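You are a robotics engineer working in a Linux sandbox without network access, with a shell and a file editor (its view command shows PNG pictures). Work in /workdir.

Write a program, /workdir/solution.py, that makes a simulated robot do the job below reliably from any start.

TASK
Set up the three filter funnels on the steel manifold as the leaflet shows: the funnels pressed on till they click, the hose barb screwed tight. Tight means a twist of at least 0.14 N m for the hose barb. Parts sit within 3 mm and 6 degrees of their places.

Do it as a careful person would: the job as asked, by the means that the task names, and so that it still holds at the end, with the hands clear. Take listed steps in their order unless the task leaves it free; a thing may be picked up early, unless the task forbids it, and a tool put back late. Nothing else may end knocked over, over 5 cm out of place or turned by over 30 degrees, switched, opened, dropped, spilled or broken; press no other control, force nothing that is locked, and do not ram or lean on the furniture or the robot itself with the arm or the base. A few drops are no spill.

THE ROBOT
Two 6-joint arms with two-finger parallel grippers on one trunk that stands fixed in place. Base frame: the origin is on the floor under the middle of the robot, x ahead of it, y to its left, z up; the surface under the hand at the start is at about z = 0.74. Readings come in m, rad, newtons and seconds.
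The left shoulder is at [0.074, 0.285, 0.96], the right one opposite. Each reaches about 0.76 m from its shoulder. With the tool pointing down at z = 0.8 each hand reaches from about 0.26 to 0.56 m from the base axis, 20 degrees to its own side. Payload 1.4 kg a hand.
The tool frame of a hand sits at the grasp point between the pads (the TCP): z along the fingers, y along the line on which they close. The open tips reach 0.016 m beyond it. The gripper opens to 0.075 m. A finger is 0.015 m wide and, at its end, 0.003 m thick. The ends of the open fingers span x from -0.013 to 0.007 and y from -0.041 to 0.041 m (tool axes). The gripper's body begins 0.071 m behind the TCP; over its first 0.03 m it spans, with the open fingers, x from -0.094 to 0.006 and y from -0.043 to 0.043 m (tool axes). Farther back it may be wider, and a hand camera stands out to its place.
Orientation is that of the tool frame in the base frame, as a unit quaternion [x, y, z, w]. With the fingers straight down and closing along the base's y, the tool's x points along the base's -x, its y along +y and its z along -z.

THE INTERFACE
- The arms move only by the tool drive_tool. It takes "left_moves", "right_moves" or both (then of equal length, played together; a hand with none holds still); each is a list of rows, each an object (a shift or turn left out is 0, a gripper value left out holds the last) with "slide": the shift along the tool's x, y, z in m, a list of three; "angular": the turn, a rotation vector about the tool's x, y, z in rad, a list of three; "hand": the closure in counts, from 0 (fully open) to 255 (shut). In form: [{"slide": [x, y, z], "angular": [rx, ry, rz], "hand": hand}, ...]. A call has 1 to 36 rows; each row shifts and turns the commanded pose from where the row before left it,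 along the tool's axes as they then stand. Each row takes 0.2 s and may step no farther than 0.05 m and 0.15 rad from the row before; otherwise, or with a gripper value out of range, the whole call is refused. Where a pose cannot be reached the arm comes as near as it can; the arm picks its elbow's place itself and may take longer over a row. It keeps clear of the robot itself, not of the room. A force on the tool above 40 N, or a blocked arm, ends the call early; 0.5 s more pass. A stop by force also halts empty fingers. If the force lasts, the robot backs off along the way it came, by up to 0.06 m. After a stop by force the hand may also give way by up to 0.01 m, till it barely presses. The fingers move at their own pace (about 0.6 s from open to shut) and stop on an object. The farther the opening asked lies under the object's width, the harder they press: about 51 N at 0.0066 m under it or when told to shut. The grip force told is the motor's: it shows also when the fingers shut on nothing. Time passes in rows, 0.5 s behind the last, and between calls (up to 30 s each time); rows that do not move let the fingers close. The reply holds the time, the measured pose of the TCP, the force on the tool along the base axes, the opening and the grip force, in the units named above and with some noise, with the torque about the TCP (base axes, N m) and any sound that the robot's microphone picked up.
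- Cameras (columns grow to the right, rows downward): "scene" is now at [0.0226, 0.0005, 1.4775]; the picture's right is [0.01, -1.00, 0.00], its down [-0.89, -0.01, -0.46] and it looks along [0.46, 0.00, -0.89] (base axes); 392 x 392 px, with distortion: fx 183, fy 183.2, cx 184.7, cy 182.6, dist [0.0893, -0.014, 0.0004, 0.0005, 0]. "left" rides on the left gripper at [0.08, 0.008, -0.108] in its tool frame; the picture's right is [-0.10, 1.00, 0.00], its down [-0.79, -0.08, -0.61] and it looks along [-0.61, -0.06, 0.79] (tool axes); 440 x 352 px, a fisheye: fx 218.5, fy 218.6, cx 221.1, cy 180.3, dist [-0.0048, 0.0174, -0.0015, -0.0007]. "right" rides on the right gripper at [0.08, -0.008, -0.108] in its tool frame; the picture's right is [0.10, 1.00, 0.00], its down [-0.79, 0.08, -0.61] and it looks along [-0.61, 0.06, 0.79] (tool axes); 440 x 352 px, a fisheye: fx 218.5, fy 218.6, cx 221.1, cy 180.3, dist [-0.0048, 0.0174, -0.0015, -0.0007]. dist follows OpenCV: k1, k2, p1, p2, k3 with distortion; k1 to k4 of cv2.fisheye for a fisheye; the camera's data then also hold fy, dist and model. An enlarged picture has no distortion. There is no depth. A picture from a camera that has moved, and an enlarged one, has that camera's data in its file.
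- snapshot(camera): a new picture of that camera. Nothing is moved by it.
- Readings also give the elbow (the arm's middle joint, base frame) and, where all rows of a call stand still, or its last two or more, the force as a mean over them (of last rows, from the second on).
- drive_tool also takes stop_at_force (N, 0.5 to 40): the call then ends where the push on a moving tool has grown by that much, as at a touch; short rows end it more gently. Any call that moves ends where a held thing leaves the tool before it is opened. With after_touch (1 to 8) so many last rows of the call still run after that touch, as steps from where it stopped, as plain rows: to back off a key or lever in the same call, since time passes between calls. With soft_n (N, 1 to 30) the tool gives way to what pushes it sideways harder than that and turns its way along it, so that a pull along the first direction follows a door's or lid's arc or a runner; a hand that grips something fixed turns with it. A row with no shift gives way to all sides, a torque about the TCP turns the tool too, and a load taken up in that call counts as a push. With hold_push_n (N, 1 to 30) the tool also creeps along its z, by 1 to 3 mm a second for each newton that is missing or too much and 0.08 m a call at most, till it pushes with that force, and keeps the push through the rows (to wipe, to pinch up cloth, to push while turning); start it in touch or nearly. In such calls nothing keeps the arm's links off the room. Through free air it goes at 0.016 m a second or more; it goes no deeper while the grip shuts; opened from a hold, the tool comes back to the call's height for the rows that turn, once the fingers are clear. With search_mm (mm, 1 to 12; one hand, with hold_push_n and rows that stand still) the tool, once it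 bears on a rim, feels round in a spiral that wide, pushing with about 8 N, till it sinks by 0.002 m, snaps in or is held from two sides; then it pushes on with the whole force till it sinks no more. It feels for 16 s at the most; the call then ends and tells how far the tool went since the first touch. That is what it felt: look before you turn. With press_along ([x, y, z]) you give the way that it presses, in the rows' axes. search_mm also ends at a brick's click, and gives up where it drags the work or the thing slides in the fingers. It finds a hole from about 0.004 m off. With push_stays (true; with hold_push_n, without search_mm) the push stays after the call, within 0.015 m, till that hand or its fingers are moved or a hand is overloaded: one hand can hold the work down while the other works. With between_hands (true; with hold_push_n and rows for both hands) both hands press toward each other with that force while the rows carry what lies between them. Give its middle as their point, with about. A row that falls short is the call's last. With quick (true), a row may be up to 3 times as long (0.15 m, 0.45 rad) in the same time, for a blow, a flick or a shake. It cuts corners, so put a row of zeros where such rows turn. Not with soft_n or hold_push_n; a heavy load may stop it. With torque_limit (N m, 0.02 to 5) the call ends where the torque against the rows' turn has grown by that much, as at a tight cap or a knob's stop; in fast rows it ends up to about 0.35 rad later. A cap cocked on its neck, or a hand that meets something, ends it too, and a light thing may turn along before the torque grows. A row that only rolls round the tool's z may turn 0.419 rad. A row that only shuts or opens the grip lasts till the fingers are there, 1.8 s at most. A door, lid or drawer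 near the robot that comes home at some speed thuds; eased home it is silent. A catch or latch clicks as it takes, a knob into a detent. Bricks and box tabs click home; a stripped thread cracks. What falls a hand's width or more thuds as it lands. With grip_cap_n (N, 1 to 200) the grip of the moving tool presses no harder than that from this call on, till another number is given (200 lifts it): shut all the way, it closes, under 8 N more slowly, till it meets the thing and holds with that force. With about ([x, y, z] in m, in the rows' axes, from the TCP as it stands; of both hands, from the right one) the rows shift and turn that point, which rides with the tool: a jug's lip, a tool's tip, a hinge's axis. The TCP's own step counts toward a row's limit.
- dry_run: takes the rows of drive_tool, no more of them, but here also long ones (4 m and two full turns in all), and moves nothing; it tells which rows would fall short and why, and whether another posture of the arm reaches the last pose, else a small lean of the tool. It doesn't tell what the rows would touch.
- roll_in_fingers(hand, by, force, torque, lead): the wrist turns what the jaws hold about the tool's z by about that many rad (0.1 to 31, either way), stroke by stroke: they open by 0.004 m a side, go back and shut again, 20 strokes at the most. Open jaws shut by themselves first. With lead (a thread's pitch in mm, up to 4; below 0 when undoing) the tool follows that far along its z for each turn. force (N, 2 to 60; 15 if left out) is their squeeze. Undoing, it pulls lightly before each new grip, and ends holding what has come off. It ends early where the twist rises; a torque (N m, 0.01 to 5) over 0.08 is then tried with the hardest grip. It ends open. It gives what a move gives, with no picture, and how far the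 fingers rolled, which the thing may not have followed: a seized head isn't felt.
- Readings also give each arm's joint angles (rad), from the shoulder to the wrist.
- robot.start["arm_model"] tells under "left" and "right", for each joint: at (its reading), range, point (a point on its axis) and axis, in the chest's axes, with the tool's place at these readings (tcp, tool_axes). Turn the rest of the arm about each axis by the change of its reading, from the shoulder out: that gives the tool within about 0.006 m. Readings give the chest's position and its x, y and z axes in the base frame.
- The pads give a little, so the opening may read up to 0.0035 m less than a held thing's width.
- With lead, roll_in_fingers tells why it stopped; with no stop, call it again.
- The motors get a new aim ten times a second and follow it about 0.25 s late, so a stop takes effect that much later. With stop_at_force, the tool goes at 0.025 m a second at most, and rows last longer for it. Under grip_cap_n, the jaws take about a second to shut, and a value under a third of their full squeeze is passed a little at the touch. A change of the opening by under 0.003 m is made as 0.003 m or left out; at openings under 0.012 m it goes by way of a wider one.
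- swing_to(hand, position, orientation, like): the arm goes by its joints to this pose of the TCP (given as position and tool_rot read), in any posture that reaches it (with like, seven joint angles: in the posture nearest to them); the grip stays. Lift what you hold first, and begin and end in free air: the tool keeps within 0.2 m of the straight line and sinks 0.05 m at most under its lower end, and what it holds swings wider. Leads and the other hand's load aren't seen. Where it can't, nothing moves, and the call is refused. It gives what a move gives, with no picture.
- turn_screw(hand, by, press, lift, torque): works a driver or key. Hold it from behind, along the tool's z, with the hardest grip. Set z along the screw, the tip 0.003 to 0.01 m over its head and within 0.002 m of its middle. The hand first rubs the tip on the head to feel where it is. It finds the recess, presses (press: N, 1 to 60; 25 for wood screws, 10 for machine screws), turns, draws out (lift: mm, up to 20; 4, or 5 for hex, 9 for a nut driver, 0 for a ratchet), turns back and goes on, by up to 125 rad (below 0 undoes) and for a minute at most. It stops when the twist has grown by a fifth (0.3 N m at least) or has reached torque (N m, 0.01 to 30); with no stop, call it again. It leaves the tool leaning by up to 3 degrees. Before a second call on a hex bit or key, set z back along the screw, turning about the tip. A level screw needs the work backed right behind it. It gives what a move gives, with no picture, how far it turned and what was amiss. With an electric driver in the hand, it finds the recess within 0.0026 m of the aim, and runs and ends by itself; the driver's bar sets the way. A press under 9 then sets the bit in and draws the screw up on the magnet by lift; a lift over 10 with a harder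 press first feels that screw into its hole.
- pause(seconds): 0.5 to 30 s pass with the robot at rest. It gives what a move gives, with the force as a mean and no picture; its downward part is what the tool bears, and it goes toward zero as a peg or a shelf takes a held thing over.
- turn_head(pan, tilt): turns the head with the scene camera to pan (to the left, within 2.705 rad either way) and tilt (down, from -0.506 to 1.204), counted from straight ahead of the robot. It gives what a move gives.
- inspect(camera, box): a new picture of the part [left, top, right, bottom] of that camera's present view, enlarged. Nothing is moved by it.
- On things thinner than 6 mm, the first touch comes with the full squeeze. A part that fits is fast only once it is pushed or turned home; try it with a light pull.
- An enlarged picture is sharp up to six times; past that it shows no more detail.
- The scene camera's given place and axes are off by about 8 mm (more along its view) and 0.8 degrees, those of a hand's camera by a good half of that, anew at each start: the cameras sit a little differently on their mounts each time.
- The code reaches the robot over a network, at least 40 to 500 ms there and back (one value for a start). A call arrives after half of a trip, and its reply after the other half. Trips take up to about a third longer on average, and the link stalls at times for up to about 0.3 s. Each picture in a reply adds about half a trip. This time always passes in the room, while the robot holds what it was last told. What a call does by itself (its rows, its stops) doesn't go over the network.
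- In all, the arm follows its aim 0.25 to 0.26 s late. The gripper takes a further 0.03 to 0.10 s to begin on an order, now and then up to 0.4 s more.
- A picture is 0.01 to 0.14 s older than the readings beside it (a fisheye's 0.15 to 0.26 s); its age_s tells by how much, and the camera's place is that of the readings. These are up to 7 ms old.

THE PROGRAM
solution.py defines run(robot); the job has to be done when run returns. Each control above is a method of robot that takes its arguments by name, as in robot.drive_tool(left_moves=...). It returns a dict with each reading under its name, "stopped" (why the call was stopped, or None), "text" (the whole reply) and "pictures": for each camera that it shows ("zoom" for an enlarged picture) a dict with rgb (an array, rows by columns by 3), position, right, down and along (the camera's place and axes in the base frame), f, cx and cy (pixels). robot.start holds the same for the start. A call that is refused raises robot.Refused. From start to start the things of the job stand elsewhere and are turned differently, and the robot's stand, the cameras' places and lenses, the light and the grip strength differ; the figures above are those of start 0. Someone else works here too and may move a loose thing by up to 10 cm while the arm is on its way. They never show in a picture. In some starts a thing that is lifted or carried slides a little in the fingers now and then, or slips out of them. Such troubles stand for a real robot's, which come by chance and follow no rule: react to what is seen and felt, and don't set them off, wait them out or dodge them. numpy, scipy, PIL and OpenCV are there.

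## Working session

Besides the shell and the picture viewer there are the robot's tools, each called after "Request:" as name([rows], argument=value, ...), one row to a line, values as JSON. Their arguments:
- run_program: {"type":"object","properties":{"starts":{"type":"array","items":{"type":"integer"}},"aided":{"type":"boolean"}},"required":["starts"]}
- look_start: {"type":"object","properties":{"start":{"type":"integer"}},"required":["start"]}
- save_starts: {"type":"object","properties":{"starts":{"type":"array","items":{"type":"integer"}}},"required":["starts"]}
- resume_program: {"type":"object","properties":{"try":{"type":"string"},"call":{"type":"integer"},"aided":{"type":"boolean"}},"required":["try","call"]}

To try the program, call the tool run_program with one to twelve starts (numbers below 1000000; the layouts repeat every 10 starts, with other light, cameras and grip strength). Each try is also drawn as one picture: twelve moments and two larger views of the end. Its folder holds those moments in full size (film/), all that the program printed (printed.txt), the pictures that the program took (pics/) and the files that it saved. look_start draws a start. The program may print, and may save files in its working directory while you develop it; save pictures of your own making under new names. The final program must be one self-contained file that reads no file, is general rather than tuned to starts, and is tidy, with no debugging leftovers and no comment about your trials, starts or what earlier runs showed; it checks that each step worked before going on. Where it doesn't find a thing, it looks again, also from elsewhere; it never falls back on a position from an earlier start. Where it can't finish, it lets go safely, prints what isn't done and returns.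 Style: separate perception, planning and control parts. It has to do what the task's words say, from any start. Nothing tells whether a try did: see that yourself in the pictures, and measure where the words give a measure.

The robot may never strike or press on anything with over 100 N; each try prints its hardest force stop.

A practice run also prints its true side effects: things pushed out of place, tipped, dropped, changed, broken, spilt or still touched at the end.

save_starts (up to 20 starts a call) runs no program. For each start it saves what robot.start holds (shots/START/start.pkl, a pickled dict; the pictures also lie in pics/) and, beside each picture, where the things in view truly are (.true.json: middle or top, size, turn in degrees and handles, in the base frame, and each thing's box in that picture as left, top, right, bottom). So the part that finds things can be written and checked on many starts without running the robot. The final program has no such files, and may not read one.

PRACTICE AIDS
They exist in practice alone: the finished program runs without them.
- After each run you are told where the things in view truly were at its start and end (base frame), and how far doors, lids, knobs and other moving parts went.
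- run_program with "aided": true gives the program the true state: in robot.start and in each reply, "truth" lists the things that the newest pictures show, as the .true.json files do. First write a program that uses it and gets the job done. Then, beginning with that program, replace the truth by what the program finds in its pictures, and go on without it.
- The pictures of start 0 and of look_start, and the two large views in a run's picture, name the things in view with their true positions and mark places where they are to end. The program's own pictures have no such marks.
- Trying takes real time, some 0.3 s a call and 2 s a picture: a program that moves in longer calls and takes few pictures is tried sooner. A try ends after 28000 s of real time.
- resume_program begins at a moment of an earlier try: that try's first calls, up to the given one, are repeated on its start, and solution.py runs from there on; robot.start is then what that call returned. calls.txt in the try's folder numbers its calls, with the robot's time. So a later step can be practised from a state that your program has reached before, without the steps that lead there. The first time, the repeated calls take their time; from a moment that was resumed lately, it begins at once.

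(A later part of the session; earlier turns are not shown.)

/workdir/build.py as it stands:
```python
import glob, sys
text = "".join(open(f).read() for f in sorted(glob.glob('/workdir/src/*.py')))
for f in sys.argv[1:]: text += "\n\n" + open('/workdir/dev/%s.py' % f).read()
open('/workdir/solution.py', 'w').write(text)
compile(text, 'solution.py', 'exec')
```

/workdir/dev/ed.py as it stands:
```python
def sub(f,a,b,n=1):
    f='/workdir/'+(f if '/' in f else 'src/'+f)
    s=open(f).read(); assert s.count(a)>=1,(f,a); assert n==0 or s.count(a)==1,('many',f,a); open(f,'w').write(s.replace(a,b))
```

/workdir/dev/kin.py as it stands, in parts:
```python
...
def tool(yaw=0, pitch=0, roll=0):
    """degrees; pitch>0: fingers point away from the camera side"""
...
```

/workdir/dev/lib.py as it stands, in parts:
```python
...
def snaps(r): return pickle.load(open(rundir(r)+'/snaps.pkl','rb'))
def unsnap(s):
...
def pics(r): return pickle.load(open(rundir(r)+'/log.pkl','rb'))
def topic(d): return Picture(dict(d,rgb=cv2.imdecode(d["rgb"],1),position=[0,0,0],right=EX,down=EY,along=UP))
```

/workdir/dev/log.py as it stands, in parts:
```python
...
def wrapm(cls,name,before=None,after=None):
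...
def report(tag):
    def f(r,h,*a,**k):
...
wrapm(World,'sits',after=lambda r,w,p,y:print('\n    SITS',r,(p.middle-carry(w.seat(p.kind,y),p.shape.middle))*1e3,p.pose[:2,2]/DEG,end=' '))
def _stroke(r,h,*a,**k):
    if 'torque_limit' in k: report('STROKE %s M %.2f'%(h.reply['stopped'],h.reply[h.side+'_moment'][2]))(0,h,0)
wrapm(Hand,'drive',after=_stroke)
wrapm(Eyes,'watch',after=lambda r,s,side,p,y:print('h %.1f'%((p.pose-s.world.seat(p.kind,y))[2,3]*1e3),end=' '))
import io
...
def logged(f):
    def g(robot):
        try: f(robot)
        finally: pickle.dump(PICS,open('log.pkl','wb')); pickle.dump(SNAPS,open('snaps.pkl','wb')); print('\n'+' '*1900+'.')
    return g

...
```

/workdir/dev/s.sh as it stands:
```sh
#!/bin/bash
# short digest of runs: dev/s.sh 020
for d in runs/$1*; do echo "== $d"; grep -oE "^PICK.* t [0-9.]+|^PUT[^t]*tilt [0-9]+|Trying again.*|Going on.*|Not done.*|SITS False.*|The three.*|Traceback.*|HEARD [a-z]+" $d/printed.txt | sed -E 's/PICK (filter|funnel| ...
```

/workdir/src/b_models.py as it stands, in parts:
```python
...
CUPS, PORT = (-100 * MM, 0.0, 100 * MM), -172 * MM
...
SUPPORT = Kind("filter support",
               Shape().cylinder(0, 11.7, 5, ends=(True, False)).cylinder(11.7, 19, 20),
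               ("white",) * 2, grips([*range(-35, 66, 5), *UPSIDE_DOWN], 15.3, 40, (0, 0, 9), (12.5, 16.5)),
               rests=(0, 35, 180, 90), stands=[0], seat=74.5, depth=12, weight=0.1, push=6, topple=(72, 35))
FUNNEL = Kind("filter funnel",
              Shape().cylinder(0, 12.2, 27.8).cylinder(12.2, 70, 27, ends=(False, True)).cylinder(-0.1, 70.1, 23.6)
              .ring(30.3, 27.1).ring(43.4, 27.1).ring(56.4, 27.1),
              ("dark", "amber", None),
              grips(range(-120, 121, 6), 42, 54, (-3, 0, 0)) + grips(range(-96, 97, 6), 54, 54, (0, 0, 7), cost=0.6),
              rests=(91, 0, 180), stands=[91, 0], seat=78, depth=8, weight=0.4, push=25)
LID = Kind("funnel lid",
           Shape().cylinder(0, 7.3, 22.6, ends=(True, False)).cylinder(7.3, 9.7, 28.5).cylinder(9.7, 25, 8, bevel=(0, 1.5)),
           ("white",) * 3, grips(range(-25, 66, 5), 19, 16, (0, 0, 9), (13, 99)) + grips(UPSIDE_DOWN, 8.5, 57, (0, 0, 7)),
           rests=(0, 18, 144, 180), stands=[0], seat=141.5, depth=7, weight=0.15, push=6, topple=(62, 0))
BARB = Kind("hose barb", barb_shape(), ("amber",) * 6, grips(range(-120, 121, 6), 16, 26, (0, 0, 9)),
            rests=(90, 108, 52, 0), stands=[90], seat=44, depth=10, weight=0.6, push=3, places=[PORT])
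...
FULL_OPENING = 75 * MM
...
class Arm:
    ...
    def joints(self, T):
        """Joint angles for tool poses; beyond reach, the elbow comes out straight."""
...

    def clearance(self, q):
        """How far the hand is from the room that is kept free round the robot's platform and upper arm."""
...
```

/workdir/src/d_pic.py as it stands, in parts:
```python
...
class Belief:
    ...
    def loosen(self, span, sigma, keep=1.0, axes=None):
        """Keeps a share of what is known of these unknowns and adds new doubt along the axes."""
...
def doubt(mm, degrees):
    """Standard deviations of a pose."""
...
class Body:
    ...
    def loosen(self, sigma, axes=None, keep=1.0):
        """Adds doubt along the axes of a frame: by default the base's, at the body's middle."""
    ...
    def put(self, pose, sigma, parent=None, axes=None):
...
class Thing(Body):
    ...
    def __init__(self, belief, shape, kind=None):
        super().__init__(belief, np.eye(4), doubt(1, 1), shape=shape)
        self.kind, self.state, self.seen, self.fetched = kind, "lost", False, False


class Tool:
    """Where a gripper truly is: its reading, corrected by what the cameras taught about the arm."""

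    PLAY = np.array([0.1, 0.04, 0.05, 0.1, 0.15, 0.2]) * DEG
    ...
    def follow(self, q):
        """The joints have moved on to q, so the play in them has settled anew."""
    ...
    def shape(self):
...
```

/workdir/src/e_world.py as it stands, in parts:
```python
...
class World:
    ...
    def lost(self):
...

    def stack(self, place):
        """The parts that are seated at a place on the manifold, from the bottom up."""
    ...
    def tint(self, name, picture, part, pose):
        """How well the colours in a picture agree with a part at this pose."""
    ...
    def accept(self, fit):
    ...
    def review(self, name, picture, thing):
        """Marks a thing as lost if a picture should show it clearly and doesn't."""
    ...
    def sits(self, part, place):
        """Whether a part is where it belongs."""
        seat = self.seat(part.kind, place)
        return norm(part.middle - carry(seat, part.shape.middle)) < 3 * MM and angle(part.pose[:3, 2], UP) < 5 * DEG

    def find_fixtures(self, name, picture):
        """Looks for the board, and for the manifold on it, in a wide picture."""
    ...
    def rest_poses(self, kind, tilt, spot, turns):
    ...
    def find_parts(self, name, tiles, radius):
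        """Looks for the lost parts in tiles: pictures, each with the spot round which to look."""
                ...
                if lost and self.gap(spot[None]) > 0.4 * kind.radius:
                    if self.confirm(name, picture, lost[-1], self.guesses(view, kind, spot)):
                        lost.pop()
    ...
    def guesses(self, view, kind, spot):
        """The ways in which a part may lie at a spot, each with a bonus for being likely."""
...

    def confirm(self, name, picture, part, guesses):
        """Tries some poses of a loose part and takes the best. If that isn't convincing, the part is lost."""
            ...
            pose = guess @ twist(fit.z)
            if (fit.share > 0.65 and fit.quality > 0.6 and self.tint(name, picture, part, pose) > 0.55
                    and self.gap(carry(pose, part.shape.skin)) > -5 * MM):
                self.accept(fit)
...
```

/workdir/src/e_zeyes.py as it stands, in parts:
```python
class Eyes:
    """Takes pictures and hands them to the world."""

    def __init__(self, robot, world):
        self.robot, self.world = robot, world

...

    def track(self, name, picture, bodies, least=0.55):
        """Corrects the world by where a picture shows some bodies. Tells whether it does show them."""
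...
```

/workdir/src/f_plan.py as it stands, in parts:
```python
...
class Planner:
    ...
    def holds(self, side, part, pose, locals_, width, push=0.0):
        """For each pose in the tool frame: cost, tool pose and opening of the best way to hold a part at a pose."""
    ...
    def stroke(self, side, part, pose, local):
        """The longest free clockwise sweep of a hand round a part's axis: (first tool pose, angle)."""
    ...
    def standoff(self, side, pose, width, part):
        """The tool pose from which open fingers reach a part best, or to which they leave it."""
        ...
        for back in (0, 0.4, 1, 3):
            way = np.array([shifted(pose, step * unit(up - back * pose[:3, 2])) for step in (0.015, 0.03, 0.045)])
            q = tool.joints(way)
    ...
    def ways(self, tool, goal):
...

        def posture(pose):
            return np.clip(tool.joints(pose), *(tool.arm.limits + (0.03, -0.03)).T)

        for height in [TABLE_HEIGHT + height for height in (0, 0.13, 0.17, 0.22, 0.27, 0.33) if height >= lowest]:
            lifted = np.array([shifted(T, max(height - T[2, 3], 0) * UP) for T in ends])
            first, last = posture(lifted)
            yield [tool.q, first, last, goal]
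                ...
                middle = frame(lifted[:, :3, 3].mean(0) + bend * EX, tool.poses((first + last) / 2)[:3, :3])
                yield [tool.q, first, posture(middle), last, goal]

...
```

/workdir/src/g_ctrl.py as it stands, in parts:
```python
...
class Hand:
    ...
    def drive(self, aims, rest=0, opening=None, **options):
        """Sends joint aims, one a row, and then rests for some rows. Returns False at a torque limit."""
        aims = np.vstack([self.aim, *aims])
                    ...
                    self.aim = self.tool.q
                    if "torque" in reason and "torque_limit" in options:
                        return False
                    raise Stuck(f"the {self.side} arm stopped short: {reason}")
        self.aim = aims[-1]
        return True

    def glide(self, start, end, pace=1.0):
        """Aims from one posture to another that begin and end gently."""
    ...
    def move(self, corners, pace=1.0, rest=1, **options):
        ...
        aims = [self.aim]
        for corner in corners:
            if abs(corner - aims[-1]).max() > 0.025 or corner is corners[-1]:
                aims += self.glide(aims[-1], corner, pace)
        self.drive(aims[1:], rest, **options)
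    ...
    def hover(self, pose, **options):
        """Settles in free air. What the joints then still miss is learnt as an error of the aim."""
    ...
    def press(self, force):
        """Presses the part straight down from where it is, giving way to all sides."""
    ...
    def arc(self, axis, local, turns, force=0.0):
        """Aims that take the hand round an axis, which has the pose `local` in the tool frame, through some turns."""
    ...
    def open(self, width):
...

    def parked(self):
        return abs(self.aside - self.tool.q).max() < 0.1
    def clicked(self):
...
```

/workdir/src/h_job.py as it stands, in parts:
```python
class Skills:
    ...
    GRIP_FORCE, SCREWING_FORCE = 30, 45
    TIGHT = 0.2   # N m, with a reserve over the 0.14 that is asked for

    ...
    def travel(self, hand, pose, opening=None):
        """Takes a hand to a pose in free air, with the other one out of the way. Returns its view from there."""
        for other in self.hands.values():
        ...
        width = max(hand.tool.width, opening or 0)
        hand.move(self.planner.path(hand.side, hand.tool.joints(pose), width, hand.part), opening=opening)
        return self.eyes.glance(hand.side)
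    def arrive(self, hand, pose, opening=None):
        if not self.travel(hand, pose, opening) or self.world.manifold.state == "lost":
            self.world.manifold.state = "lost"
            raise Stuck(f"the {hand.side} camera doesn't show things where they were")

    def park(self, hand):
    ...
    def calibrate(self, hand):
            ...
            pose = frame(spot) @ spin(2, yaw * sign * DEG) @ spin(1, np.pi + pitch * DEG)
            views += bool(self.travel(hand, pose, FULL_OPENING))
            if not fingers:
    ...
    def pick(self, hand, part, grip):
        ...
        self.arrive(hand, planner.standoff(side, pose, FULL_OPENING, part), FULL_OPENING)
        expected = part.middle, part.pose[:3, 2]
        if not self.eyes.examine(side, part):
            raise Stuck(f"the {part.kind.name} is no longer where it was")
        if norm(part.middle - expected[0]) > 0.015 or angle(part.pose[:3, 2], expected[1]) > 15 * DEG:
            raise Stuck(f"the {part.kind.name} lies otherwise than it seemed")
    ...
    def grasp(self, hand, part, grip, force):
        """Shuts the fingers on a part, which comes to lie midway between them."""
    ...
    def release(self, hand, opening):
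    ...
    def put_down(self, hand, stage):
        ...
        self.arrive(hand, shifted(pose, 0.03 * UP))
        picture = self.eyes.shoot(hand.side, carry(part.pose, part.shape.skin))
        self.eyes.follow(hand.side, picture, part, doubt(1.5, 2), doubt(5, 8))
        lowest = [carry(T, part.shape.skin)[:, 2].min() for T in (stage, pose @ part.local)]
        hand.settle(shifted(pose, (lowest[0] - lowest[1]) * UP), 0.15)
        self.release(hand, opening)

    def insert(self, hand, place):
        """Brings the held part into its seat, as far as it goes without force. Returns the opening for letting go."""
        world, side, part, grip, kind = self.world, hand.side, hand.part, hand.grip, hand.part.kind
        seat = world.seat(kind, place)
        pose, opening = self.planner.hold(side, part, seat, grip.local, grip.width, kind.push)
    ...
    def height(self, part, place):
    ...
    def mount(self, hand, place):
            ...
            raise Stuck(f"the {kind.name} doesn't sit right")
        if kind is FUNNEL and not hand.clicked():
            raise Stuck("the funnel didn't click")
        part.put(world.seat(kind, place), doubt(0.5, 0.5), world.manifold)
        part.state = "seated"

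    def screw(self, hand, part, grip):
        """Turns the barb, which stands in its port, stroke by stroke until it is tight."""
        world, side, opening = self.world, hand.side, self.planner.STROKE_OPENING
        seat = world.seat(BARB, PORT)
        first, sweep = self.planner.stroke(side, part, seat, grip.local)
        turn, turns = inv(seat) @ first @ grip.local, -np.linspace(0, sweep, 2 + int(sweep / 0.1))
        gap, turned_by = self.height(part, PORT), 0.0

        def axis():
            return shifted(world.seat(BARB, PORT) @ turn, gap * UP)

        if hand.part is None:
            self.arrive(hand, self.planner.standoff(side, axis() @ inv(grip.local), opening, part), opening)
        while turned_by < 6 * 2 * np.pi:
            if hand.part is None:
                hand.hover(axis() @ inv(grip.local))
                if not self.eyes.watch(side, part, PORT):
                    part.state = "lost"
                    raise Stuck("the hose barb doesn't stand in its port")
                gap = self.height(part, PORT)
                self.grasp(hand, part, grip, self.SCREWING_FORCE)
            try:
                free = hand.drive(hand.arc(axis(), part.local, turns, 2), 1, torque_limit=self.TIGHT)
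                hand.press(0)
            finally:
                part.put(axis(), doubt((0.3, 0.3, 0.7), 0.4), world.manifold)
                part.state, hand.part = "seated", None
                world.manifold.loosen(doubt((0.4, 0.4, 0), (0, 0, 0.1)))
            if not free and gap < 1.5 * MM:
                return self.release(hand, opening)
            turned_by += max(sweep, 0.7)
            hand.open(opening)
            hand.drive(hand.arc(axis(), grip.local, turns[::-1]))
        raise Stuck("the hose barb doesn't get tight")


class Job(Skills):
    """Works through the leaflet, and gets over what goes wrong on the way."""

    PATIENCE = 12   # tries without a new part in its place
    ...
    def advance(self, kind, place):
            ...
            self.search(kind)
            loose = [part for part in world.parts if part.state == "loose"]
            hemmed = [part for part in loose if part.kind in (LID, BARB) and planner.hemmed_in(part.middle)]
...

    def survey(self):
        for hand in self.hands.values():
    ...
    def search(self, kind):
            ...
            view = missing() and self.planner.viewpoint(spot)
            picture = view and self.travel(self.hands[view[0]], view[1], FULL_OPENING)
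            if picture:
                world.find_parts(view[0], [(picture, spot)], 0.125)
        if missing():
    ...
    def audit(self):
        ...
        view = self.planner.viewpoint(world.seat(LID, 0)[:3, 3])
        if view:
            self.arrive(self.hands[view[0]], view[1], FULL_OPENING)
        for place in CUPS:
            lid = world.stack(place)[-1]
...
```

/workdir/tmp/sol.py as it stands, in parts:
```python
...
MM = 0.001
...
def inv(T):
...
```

```bash
cd /workdir && awk '$2>820 && $2<860' runs/021_start1/calls.txt | tr '\n' ';'; echo; awk '$2>75 && $2<111' runs/021_start1/calls.txt | tr '\n' ';'; echo; awk '/t 211.3/{f=1} /t 351.4/{f=0} f' runs/021_start1/printed.txt | grep -vE "settle|press|shut" | cut -c1-220; awk '/SITS False/{print p2; print p; f=1} {p2=p; p=$0} f' runs/021_start1/printed.txt | head -12 | cut -c1-250
```

```text
347 820.6 s drive_tool;348 824.6 s drive_tool;349 826.3 s drive_tool;350 827.6 s drive_tool;351 831.4 s drive_tool;352 834.5 s drive_tool;353 834.7 s inspect;354 836.5 s drive_tool;355 841.4 s drive_tool;356 843.0 s drive_tool;357 844.3 s drive_tool;358 848.2 s drive_tool;359 851.2 s drive_tool;360 851.4 s inspect;361 853.2 s drive_tool;362 857.3 s drive_tool;363 859.0 s drive_tool;
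43 75.9 s drive_tool;44 76.0 s inspect;45 80.4 s drive_tool;46 80.5 s snapshot;47 81.0 s inspect;48 85.1 s drive_tool;49 87.0 s drive_tool;50 88.2 s drive_tool;51 91.7 s drive_tool;52 91.9 s snapshot;53 92.3 s inspect;54 95.8 s drive_tool;55 98.8 s drive_tool;56 99.0 s inspect;57 102.7 s drive_tool;58 106.4 s drive_tool;59 107.7 s drive_tool;60 109.4 s drive_tool;61 109.5 s inspect;
PICK filter support left pitch 35 [304.6  27.4 758.8] t 211.3 
   pic 51 left | all q0.78 s2 | all q0.78 s0 | REVIEW port q0.43 sh1.00 
   pic 52 left 
      confirm 52 filter support True q0.86 s3 t1.00 [302.1  23.1 758.4] tilt 6 Trying again: the filter support lies otherwise than it seemed.
 <snap 6>  <snap 7> 
PICK filter support right pitch 20 [302.1  23.1 758.4] t 222.4 
   pic 53 right | all q0.81 s1 | all q0.82 s0 | REVIEW port q0.54 sh1.00 
   pic 54 right 
      confirm 54 filter support False 
      confirm 54 filter support True q0.90 s1 t1.00 [302.2  21.1 758.9] tilt 35 Trying again: the filter support lies otherwise than it seemed.
 <snap 8>  <snap 9> 
PICK filter support right pitch 30 [302.2  21.1 758.9] t 239.7 
   pic 55 right | all q0.86 s1 | all q0.86 s0 
   pic 56 right 
      confirm 56 filter support True q0.98 s0 t1.00 [302.3  20.8 759.4] tilt 35 
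INSERT 0.0 
   pic 57 right | all q0.89 s2 | all q0.89 s1 
   pic 58 right | fold q0.87 s3 | base q0.85 s2 t1.00 | port q0.79 s1 t0.99 [ 0.3 -0.4 -1.2] [-1.2 -0.2] h 32.0 
   pic 59 right | fold q0.86 s3 [-0.7  1.1 -0.2] [0.0 0.0] | base q0.77 s0 t1.00 | port q0.77 s0 t0.99 h 18.0 
   pic 60 right | fold q0.92 s1 | base q0.78 s6 t0.99 | port q0.97 s0 t1.00 h 0.7 
    SITS True [-0.3  1.0  0.7] [-0.3 -0.1]  <snap 10> 
PICK filter funnel right pitch 30 [ 306.2 -395.8  783.6] t 273.4 
   pic 61 right | all q0.73 s1 | all q0.72 s0 
   pic 62 right 
      confirm 62 filter funnel True q0.82 s0 t0.95 [ 306.3 -395.8  784.1] tilt 0 
INSERT 0.1 
   pic 63 right | all q0.87 s2 | all q0.87 s0 
   pic 64 right | fold q0.82 s1 | base q0.82 s0 t1.00 | port q0.92 s1 t1.00 | nnel q0.87 s0 t1.00 [1.4 0.2 0.1] [0.1 0.2] h 37.4 
   pic 65 right | fold q0.80 s0 | base q0.89 s0 t0.98 | nnel q0.85 s0 t0.99 h 13.4 
   pic 66 right | fold q0.80 s0 | base q0.96 s1 t1.00 | nnel q0.84 s0 t0.98 h 0.2 
    SITS True [ 0.5 -0.4  0.2] [0.0 0.1]  <snap 11> 
PICK filter funnel right pitch 60 [ 390.4 -494.8  767.7] t 322.4 
   pic 67 right | all q0.42 s11 Trying again: the right camera doesn't show things where they were.
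 <snap 12>  <snap 13> 
   pic 68 scene 
PICK filter funnel right pitch 60 [ 390.4 -494.8  767.7] t 338.7 
   pic 69 right | all q0.47 s9 Trying again: the right camera doesn't show things where they were.
 <snap 14>  <snap 15> 
   pic 70 scene 
    SITS True [-0.6 -0.5  0.1] [ 0.1 -0.1] 
   pic 226 right | fold q0.27 s0 |  lid q0.95 s13 t1.00 [ 5.5 -1.4  0.2] [-0.2 -0.0] h -0.0 
    SITS False [ 4.4 -1.8 -0.0] [-0.1  0.2] Trying again: a lid has come off its funnel.
 <snap 39>  <snap 40> 
PICK funnel lid left pitch 35 [458.3 -48.2 902.1] t 2479.0 
   pic 227 left | all q0.68 s3 | all q0.68 s1 
   pic 228 left 
      confirm 228 funnel lid False 
      confirm 228 funnel lid False Trying again: the funnel lid is no longer where it was.
 <snap 41>  <snap 42> 
   pic 229 scene 
   pic 230 scene | all q0.64 s0 
```

```bash
cd /workdir && OMP_NUM_THREADS=1 python3 dev/v1.py 021_start1 3 1 52 54 67 223 226 228
```

```text
(no output)
```

View /workdir/tmp/a.png

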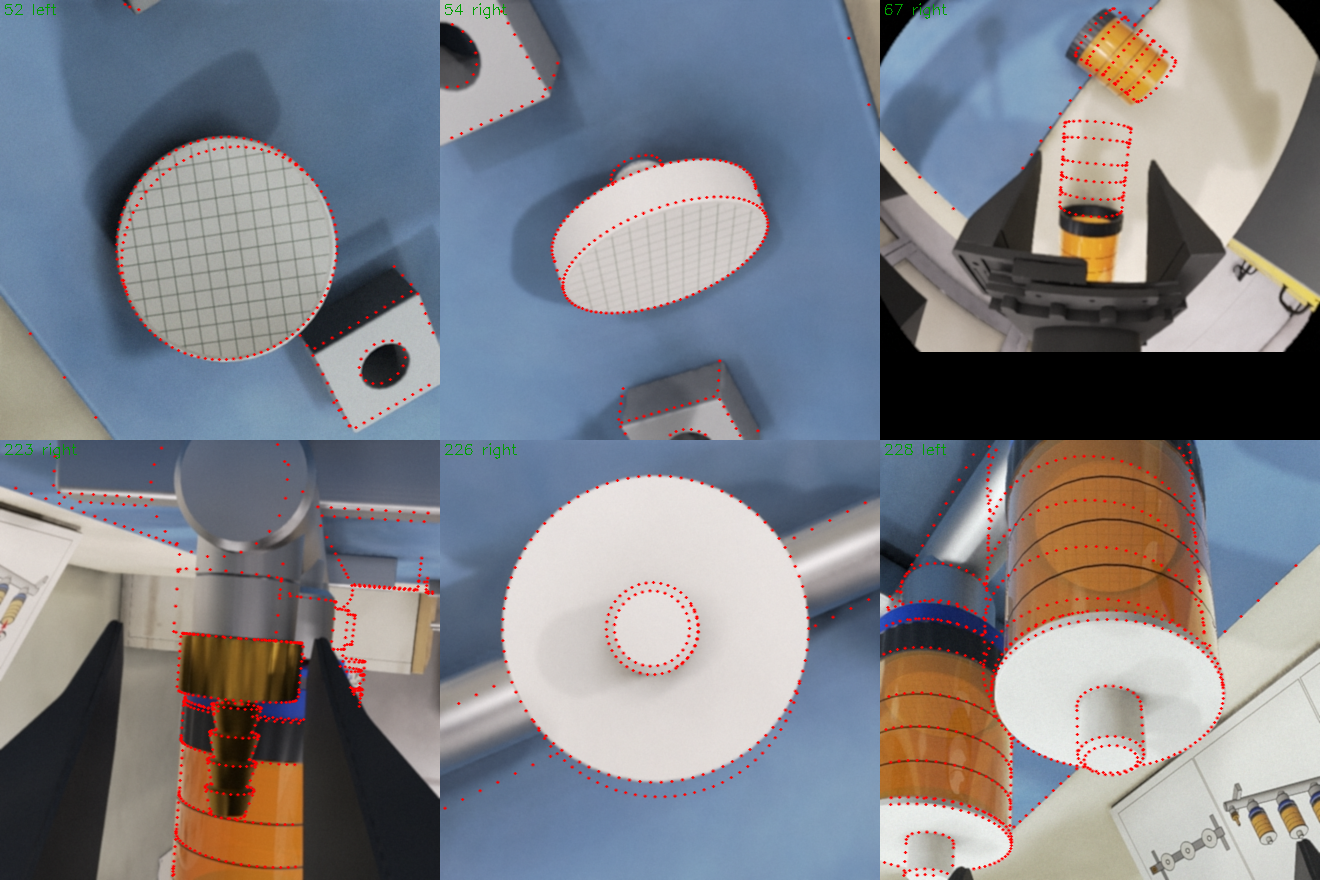

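```bash
cd /workdir && sed -n 250,360p src/d_pic.py
```

```text
    @property
    def shape(self):
        return finger_outline(self.width)

    def solids(self, whole=True):
        """Shapes and poses of the fingers and, if asked, of the whole hand and arm."""
        fingers = [(shape, self.pose @ frame(side * self.width / 2 * EY)) for side, shape in FINGERS.items()]
        points = self.arm.knuckles(self.q)
        limbs = [(LIMB, axis_frame(a, b - a)) for a, b in zip(points[:2], points[1:])]
        return fingers + ([(PALM, self.pose)] + limbs if whole else [])


class Sighting:
    """The edges of one body as a picture should show them; z is a twist of the body."""

    def __init__(self, picture, camera, shape, pose, screens=(), spacing=5):
        self.picture, self.shape, self.relative = picture, shape, inv(camera) @ pose
        eye = camera[:3, 3]
        step = spacing * max(0.1, norm(carry(pose, shape.middle) - eye)) / picture.f[0]
        points, tangents = shape.edges(carry(inv(pose), eye), step)
        ahead = carry(self.relative, points)
        seen = picture.shows(picture.project(ahead)) & (ahead[:, 2] > 0.03)
        seen[seen] = unscreened(eye, carry(pose, points[seen]), screens if seen.any() else [])
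        self.points, self.tangents, self.share = points[seen], tangents[seen], seen.mean()

    def outline(self):
        """Which of the edge points have the background on one side."""
        eye = inv(self.relative)[:3, 3]
        aside = 0.4 * MM * unit(np.cross(self.points - eye, self.tangents))
        return ~np.all([self.shape.hides(eye, 2 * (self.points + d) - eye, 0) for d in (aside, -aside)], 0)

    def project(self, z=np.zeros(6)):
        """Pixels and normals of the edge points."""
        T = self.relative @ twist(z)
        u = self.picture.project(carry(T, self.points))
        along = unit(self.picture.project(carry(T, self.points + 1e-4 * self.tangents)) - u)
        return u, along[:, ::-1] * (-1, 1)

    def flow(self, z=np.zeros(6)):
        """How the pixels move with z."""
        T = self.relative @ twist(z)
        X = carry(T, self.points)
        g = (self.picture.project(X[:, None] + 1e-6 * T[:3, :3].T) - self.picture.project(X)[:, None]) / 1e-6
        g = g.transpose(0, 2, 1)
        return np.concatenate([g, np.cross(self.points[:, None], g)], -1)


class EdgeFit:
    """Finds the twists, given their prior covariance, that lay sightings on a picture's edges."""

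    WEIGHT = 0.15   # neighbouring edge points err together, so each counts for less than one

    def __init__(self, sightings, spread):
        self.sightings, self.spread, self.picture = sightings, spread, sightings[0].picture
        self.prior = np.linalg.inv(spread)
        fits = [self._refine(z) for z in self._starts()]
        _, self.z, self.information, merits = max(fits, key=lambda fit: fit[0])
        found, outline = ramp(merits, 0.03, 0.25), np.concatenate([s.outline() for s in sightings])
        # An inner edge between faces of one colour may not show, so missing it counts for little.
        self.quality = found.sum() / (found.sum() + (1 - found) @ np.where(outline, 1, 0.3) + 1)
        self.surprise = self.z @ self.prior @ self.z

    def _linearise(self, z):
        twists = z.reshape(-1, 6)
        u, normals = (np.vstack(a) for a in zip(*[s.project(t) for s, t in zip(self.sightings, twists)]))
        flow, row = np.zeros((len(u), 2, len(z))), 0
        for k, (s, t) in enumerate(zip(self.sightings, twists)):
            flow[row:row + len(s.points), :, 6 * k:6 * k + 6] = s.flow(t)
            row += len(s.points)
        return u, normals, flow

    def _starts(self):
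        """Rough fits: samples of the prior, each slid over the picture to where it fits best."""
        zero = np.zeros(len(self.spread))
        u, normals, flow = self._linearise(zero)
        drift = flow.mean(0)
        shifts = drift @ self.spread @ drift.T + 1e-6 * np.eye(2)
        gain = self.spread @ drift.T @ np.linalg.inv(shifts)
        samples = np.random.default_rng(0).standard_normal((400, len(zero))) @ np.linalg.cholesky(self.spread).T
        samples = np.vstack([zero, 1.2 * (samples - samples @ drift.T @ gain.T)])
        few = slice(None, None, 1 + len(u) // 160)
        bends = samples @ np.einsum("nij,ni->nj", flow[few], normals[few]).T
        reach = min(3.5 * np.sqrt(np.linalg.eigvalsh(shifts)[1]) + 1, 150)
        shrink = 1 if reach < 15 else 2 if reach < 50 else 3
        grid = np.arange(-int(reach / shrink), int(reach / shrink) + 1) * shrink
        grid = np.stack(np.meshgrid(grid, grid), -1)
        unlikely = np.einsum("abi,ij,abj->ab", grid, np.linalg.inv(shifts + np.eye(2)), grid)
        found, apart = [], np.full(len(samples), np.inf)
        while len(found) < 60 and apart.max() > 1.2 * shrink:
            k = np.argmax(apart > max(1.2 * shrink, np.median(apart))) if found else 0
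            apart = np.minimum(apart, np.sqrt(np.mean((bends - bends[k]) ** 2, 1)))
            fit = slide_template(self.picture.edge_maps(shrink), direction_bins(normals[few]),
                                 (u + flow @ samples[k])[few] / shrink, len(grid) // 2)
            fit = fit / len(u[few]) - 0.004 * (unlikely + min(samples[k] @ self.prior @ samples[k], 6))
            best = np.unravel_index(fit.argmax(), fit.shape)
            found.append((fit[best], samples[k] + gain @ grid[best]))
        return [z for _, z in sorted(found, key=lambda f: -f[0])[:3]] + [zero]

    def _refine(self, z):
        for reach, widths in ((7, (3, 2.5, 2)), (5, (2, 1.5, 1.2)), (3, (1, 0.8, 0.8))):
            u, normals, flow = self._linearise(z)
            A, rows, z0 = np.einsum("nij,ni->nj", flow, normals), np.arange(len(u)), z
            offsets, merits = self.picture.edge_peaks(u, normals, reach)
            for width in np.repeat(widths, 2):
                near = merits * np.exp(-0.5 * ((offsets - (A @ (z - z0))[:, None]) / width) ** 2)
                chosen = near.argmax(1)
                weighted = A.T * (near[rows, chosen] * self.WEIGHT / min(width, 1.5) ** 2)
                information = weighted @ A
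                z = np.linalg.solve(information + self.prior, weighted @ (offsets[rows, chosen] + A @ z0))
        merits = near[rows, chosen]
        return np.sqrt(merits).sum() - z @ self.prior @ z, z, information, merits
```

```bash
cd /workdir && python3 - <<'EOF'
exec(open('dev/ed.py').read())
s=open('src/e_zeyes.py').read()
i=s.index('    def track('); j=s.index('    def survey(')
s=s[:i]+'''    def track(self, name, picture, bodies, slip=None):
        """Corrects the world by where a picture shows some bodies. Tells whether it does show them.

        The first of them may have shifted by about `slip`, if that explains the picture better.
        """
        world = self.world
        fit, known = world.fit(name, picture, bodies), world.belief.cov.copy()
        if fit and fit.quality < 0.85 and slip is not None:
            bodies[0].loosen(slip)
            wider = world.fit(name, picture, bodies)
            if wider.quality > fit.quality + 0.04:
                fit = wider
            else:
                world.belief.cov = known
        if not fit or fit.quality < 0.55:
            return False
        if bodies[0] in world.parts and world.tint(name, picture, bodies[0], bodies[0].pose @ twist(fit.z[:6])) < 0.4:
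            return False
        world.accept(fit)
        return True

    def glance(self, side):
        """Finds where a hand is from all that its camera sees, and notes what is gone. Tells whether all fits."""
        world, picture = self.world, self.shoot(side)
        for part in world.loose():
            part.loosen(doubt((0.7, 0.7, 0.1), 0.7))
        self.track(side, picture, world.assembly() + [world.board] + world.loose())
        for part in world.loose():
            world.review(side, picture, part)
        if not self.track(side, picture, world.assembly(), self.MANIFOLD_SLIP):
            world.review(side, picture, world.manifold)
        return self.track(side, picture, world.assembly() + [world.board] + world.loose())

    def examine(self, side, part):
        """Takes a close look at a loose part, which is lost if it isn't there."""
        world, pose, spot = self.world, part.pose, part.middle
        picture = self.shoot(side, carry(pose, part.shape.skin), 0.018)
        if world.confirm(side, picture, part, [(0, pose)], 0.75) and part.near(pose, 3 * MM, 5 * DEG):
            return True
        others = [(0, other) for tilt in part.kind.rests for other in world.rest_poses(part.kind, tilt, spot, 16)]
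        return world.confirm(side, picture, part, [(0.03, pose)] + others)

    def watch(self, side, part, place=None):
        """Looks at a part, if so asked together with its seat. Tells whether the part was seen."""
        world = self.world
        seats = [] if place is None else [shifted(world.seat(part.kind, place), -0.015 * UP)]
        picture = self.shoot(side, np.vstack([carry(pose, part.shape.skin) for pose in [part.pose] + seats]))
        if seats:
            self.track(side, picture, world.assembly(), self.MANIFOLD_SLIP)
        if part.state != "seated":
            part.loosen(doubt(1.5, 2))
        return self.track(side, picture, [part], self.PART_SLIP)

'''+s[j:]
s=s.replace('''hands them to the world."""
''','''hands them to the world."""

    MANIFOLD_SLIP, PART_SLIP = doubt((3, 3, 0), (0, 0, 1.2)), doubt(5, 8)
''')
open('src/e_zeyes.py','w').write(s)
sub('d_pic.py','''"lost", False, False
''','''"lost", False, False

    def near(self, pose, distance, tilt):
        """Whether it lies at a pose, but for a turn about its axis."""
        return norm(self.middle - carry(pose, self.shape.middle)) < distance and angle(self.pose[:3, 2], pose[:3, 2]) < tilt
''')
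sub('e_world.py','''        seat = self.seat(part.kind, place)
        return norm(part.middle - carry(seat, part.shape.middle)) < 3 * MM and angle(part.pose[:3, 2], UP) < 5 * DEG
''','''        return part.near(self.seat(part.kind, place), 3 * MM, 5 * DEG)
''')
sub('e_world.py','''    def stack(self, place):''','''    def loose(self):
        return [part for part in self.parts if part.state == "loose"]

    def assembly(self):
        """The manifold and the parts that are seated on it."""
        return [self.manifold] + [part for part in self.parts if part.state == "seated"]

    def stack(self, place):''')
sub('e_world.py','''                    if self.confirm(name, picture, lost[-1], self.guesses(view, kind, spot)):''',
'''                    if self.confirm(name, picture, lost[-1], self.guesses(view, kind, spot), overlap=5 * MM):''')
sub('e_world.py','part, guesses):','part, guesses, least=0.6, overlap=np.inf):')
sub('e_world.py','fit.quality > 0.6 and','fit.quality > least and')
sub('e_world.py','> -5 * MM):','> -overlap):')
sub('b_models.py','''    def clearance(self, q):''','''    def within(self, q):
        """The nearest posture that keeps off the joints' limits."""
        return np.clip(q, *(self.limits + (0.04, -0.04)).T)

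    def clearance(self, q):''')
sub('f_plan.py','''
        def posture(pose):
            return np.clip(tool.joints(pose), *(tool.arm.limits + (0.03, -0.03)).T)

''','')
sub('f_plan.py','posture(lifted)','tool.arm.within(tool.joints(lifted))')
sub('f_plan.py','posture(middle)','tool.arm.within(tool.joints(middle))')
sub('f_plan.py','(0.015, 0.03, 0.045)])','(0.015, 0.03, 0.045, 0.06)])')
sub('g_ctrl.py','''        for corner in corners:
            if abs(corner - aims[-1]).max() > 0.025 or corner is corners[-1]:
                aims += self.glide(aims[-1], corner, pace)''','''        for corner in corners:
            if abs(corner - aims[-1]).max() > 0.025 or corner is corners[-1]:
                aims += self.glide(aims[-1], self.arm.within(corner), pace)''')
sub('g_ctrl.py',' Returns False at a torque limit.','')
sub('g_ctrl.py','''                    if "torque" in reason and "torque_limit" in options:
                        return False
''','')
sub('g_ctrl.py','''        self.aim = aims[-1]
        return True
''','''        self.aim = aims[-1]
''')
sub('g_ctrl.py','''    def parked(self):''','''    def torque(self):
        """The torque on the hand about the upright through the part that it holds."""
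        lever = (self.tool.pose - self.part.pose)[:3, 3]
        return (self.reply[self.side + "_moment"] + np.cross(lever, self.reply[self.side + "_ft_force"]))[2]

    def parked(self):''')
sub('h_job.py',' Returns its view from there.',' Tells whether its view fits.')
sub('h_job.py','hand.tool.joints(pose), width, hand.part)','hand.arm.within(hand.tool.joints(pose)), width, hand.part)')
sub('h_job.py','''        if not self.travel(hand, pose, opening) or self.world.manifold.state == "lost":
            self.world.manifold.state = "lost"
            raise Stuck(f"the {hand.side} camera doesn't show things where they were")
''','''        self.travel(hand, pose, opening)
        if self.world.manifold.state == "lost":
            raise Stuck("the manifold is no longer where it was")
''')
sub('h_job.py','bool(self.travel(hand, pose, FULL_OPENING))','self.travel(hand, pose, FULL_OPENING)')
sub('h_job.py','expected = part.middle, part.pose[:3, 2]','expected = part.pose')
sub('h_job.py','if norm(part.middle - expected[0]) > 0.015 or angle(part.pose[:3, 2], expected[1]) > 15 * DEG:','if not part.near(expected, 0.015, 15 * DEG):')
sub('h_job.py','''        picture = self.eyes.shoot(hand.side, carry(part.pose, part.shape.skin))
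        self.eyes.follow(hand.side, picture, part, doubt(1.5, 2), doubt(5, 8))
''','''        self.eyes.watch(hand.side, part)
''')
sub('h_job.py','''        self.release(hand, opening)
        if not self.eyes.watch(hand.side, part, place) or not world.sits(part, place):
            raise Stuck(f"the {kind.name} doesn't sit right")
        if kind is FUNNEL and not hand.clicked():
            raise Stuck("the funnel didn't click")
''','''        if kind is FUNNEL and not hand.clicked():
            raise Stuck("the funnel didn't click")
        self.release(hand, opening)
        if not (self.eyes.watch(hand.side, part, place) and world.sits(part, place) or kind is FUNNEL):
            raise Stuck(f"the {kind.name} doesn't sit right")
''')
s=open('src/h_job.py').read()
i=s.index('    def screw('); j=s.index('\n\nclass Job')
s=s[:i]+'''    def screw(self, hand, part, grip):
        """Turns the barb, which stands in its port, stroke by stroke until it is tight."""
        world, side, opening = self.world, hand.side, self.planner.STROKE_OPENING
        seat = world.seat(BARB, PORT)
        first, sweep = self.planner.stroke(side, part, seat, grip.local)
        turn, turns = inv(seat) @ first @ grip.local, -np.linspace(0, sweep, 2 + int(sweep / 0.12))
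        gap, idle, hard = self.height(part, PORT), [0.04], 0

        def axis():
            return shifted(world.seat(BARB, PORT) @ turn, gap * UP)

        if hand.part is None:
            self.arrive(hand, self.planner.standoff(side, axis() @ inv(grip.local), opening, part), opening)
        for turned_by in np.arange(0, 5 * 2 * np.pi, max(sweep, 0.6)):
            if hand.part is None:
                hand.hover(axis() @ inv(grip.local))
                seen, gap = self.eyes.watch(side, part, PORT), self.height(part, PORT)
                if gap > 4 * MM and (not seen or turned_by > 2 * 2 * np.pi):
                    part.state = "loose"
                    raise Stuck("the thread doesn't take the hose barb")
                self.grasp(hand, part, grip, self.SCREWING_FORCE)
            try:
                aims, home = hand.arc(axis(), part.local, turns, 2), gap < MM or turned_by > 3.2 * 2 * np.pi
                for some in np.array_split(aims, len(aims) // 2 if home else 1):
                    if hard < 2:
                        hand.drive(some, 1)
                        hard += home and hand.torque() > np.median(idle) + self.TIGHT
                        idle += [] if home else [hand.torque()]
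                hand.press(0)
            finally:
                part.put(axis(), doubt((0.3, 0.3, 0.7), 0.4), world.manifold)
                part.state, hand.part = "seated", None
                world.manifold.loosen(doubt((0.4, 0.4, 0), (0, 0, 0.1)))
            if hard == 2:
                return self.release(hand, opening)
            hand.open(opening)
            hand.drive(hand.arc(axis(), grip.local, turns[::-1]))
        raise Stuck("the hose barb doesn't get tight")
'''+s[j:]
s=s.replace("TIGHT = 0.2   # N m, with a reserve over the 0.14 that is asked for","TIGHT = 0.18   # N m beyond the joints' friction, with a reserve over the 0.14 that is asked for")
open('src/h_job.py','w').write(s)
sub('h_job.py','loose = [part for part in world.parts if part.state == "loose"]','loose = world.loose()')
sub('h_job.py','''            picture = view and self.travel(self.hands[view[0]], view[1], FULL_OPENING)
            if picture:
                world.find_parts(view[0], [(picture, spot)], 0.125)''','''            if view:
                self.arrive(self.hands[view[0]], view[1], FULL_OPENING)
                world.find_parts(view[0], [(self.eyes.shoot(view[0]), spot)], 0.125)''')
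sub('dev/log.py','''def _stroke(r,h,*a,**k):
    if 'torque_limit' in k: report('STROKE %s M %.2f'%(h.reply['stopped'],h.reply[h.side+'_moment'][2]))(0,h,0)
wrapm(Hand,'drive',after=_stroke)
wrapm(Eyes,'watch',after=lambda r,s,side,p,y:print(''','''wrapm(Hand,'torque',after=lambda r,h:print('M %.2f'%r,end=' '))
class Cap(Exception): pass
def _cap(r,h,*a,**k):
    if h.reply['time']>CAP[0]: raise Cap()
CAP=[1400]
wrapm(Hand,'drive',after=_cap)
wrapm(Eyes,'watch',after=lambda r,s,side,p,y=None:y is None or print(''')
sub('dev/log.py','''        try: f(robot)
''','''        try: f(robot)
        except Cap: print('Not done: dev time cap')
''')
EOF
cat > dev/t6.py <<'EOF'
exec(open('/workdir/dev/lib.py').read())
R='021_start1'; S=snaps(R); P=pics(R)
print([(i,s[0][:3],s[1]) for i,s in enumerate(S)][:42])
def feed(job,ids):
    ids=list(ids)
    def shoot(name,*a):
        d=P[ids.pop(0)]
        for s,(T,wd) in d['tools'].items(): t=job.world.tools[s]; t.follow(t.joints(T)); t.width=wd
        return topic(d)
    job.eyes.shoot=shoot
job=unsnap(S[11]); feed(job,[67]); t=time.time(); print(job.eyes.glance('right'),[p.kind.name for p in job.world.lost()],time.time()-t)
job=unsnap(S[38]); w=job.world; print(w.manifold.pose[:2]*1e3); feed(job,[224,225,226]); t=time.time(); print(job.eyes.glance('right'),w.manifold.pose[:2]*1e3,time.time()-t)
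for y in CUPS[:2]: p=w.stack(y)[-1]; print(job.eyes.watch('right',p,y),w.sits(p,y),(p.pose-w.seat(LID,y))[:3,3]*1e3,time.time()-t)
w.manifold.state='lost'; feed(job,[229]); print(w.find_fixtures('scene',job.eyes.shoot('scene')),w.manifold.pose[:2]*1e3)
job=unsnap(S[5]); w=job.world; feed(job,[51,52]); job.eyes.glance('left'); p=[p for p in w.loose() if p.kind is SUPPORT][0]; t=time.time(); print(p.pose[:3,2],job.eyes.examine('left',p),p.pose[:3,2],time.time()-t)
EOF
OMP_NUM_THREADS=1 python3 dev/t6.py
```

```text
[(0, 'ste', 0), (1, 'ste', 25), (2, 'ste', 31), (3, 'ste', 37), (4, 'ste', 43), (5, 'ste', 49), (6, 'rec', 53), (7, 'ste', 53), (8, 'rec', 55), (9, 'ste', 55), (10, 'ste', 61), (11, 'ste', 67), (12, 'rec', 68), (13, 'ste', 68), (14, 'rec', 70), (15, 'ste', 70), (16, 'rec', 72), (17, 'ste', 72), (18, 'rec', 74), (19, 'ste', 74), (20, 'rec', 76), (21, 'ste', 76), (22, 'rec', 78), (23, 'ste', 78), (24, 'rec', 80), (25, 'ste', 80), (26, 'ste', 87), (27, 'ste', 95), (28, 'ste', 101), (29, 'ste', 107), (30, 'ste', 113), (31, 'ste', 117), (32, 'rec', 150), (33, 'ste', 150), (34, 'rec', 180), (35, 'ste', 180), (36, 'rec', 213), (37, 'ste', 213), (38, 'ste', 224), (39, 'rec', 227), (40, 'ste', 227), (41, 'rec', 229)]
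True ['filter funnel'] 0.220717191696167
[[996.97  77.84   0.24 453.9 ]
 [-77.84 996.97   0.95 -45.54]]
True [[ 990.98  133.98    0.31  460.37]
 [-133.98  990.98    0.91  -48.3 ]] 0.30071139335632324
True True [-0.45  0.3  -0.3 ] 0.6095008850097656
True True [-0.68 -0.29 -0.14] 0.7136101722717285
True [[ 990.28  139.06    0.23  465.65]
 [-139.06  990.28   -0.74  -47.87]]Traceback (most recent call last):
  File "/workdir/dev/t6.py", line 15, in <module>
    job=unsnap(S[5]); w=job.world; feed(job,[51,52]); job.eyes.glance('left'); p=[p for p in w.loose() if p.kind is SUPPORT][0]; t=time.time(); print(p.pose[:3,2],job.eyes.examine('left',p),p.pose[:3,2],time.time()-t)
                                                                                 ~~~~~~~~~~~~~~~~~~~~~~~~~~~~~~~~~~~~~~~~~~~^^^
IndexError: list index out of range
```

```bash
cd /workdir && sed -i 's/\[p for p in w.loose() if p.kind is SUPPORT\]/[p for p in w.parts if p.kind is SUPPORT and p.state!="seated"]/' dev/t6.py && OMP_NUM_THREADS=1 python3 dev/t6.py | tail -1; python3 build.py log
```

```text
[-0.39 -0.44  0.81] True [0.09 0.48 0.87] 1.3970000743865967
```

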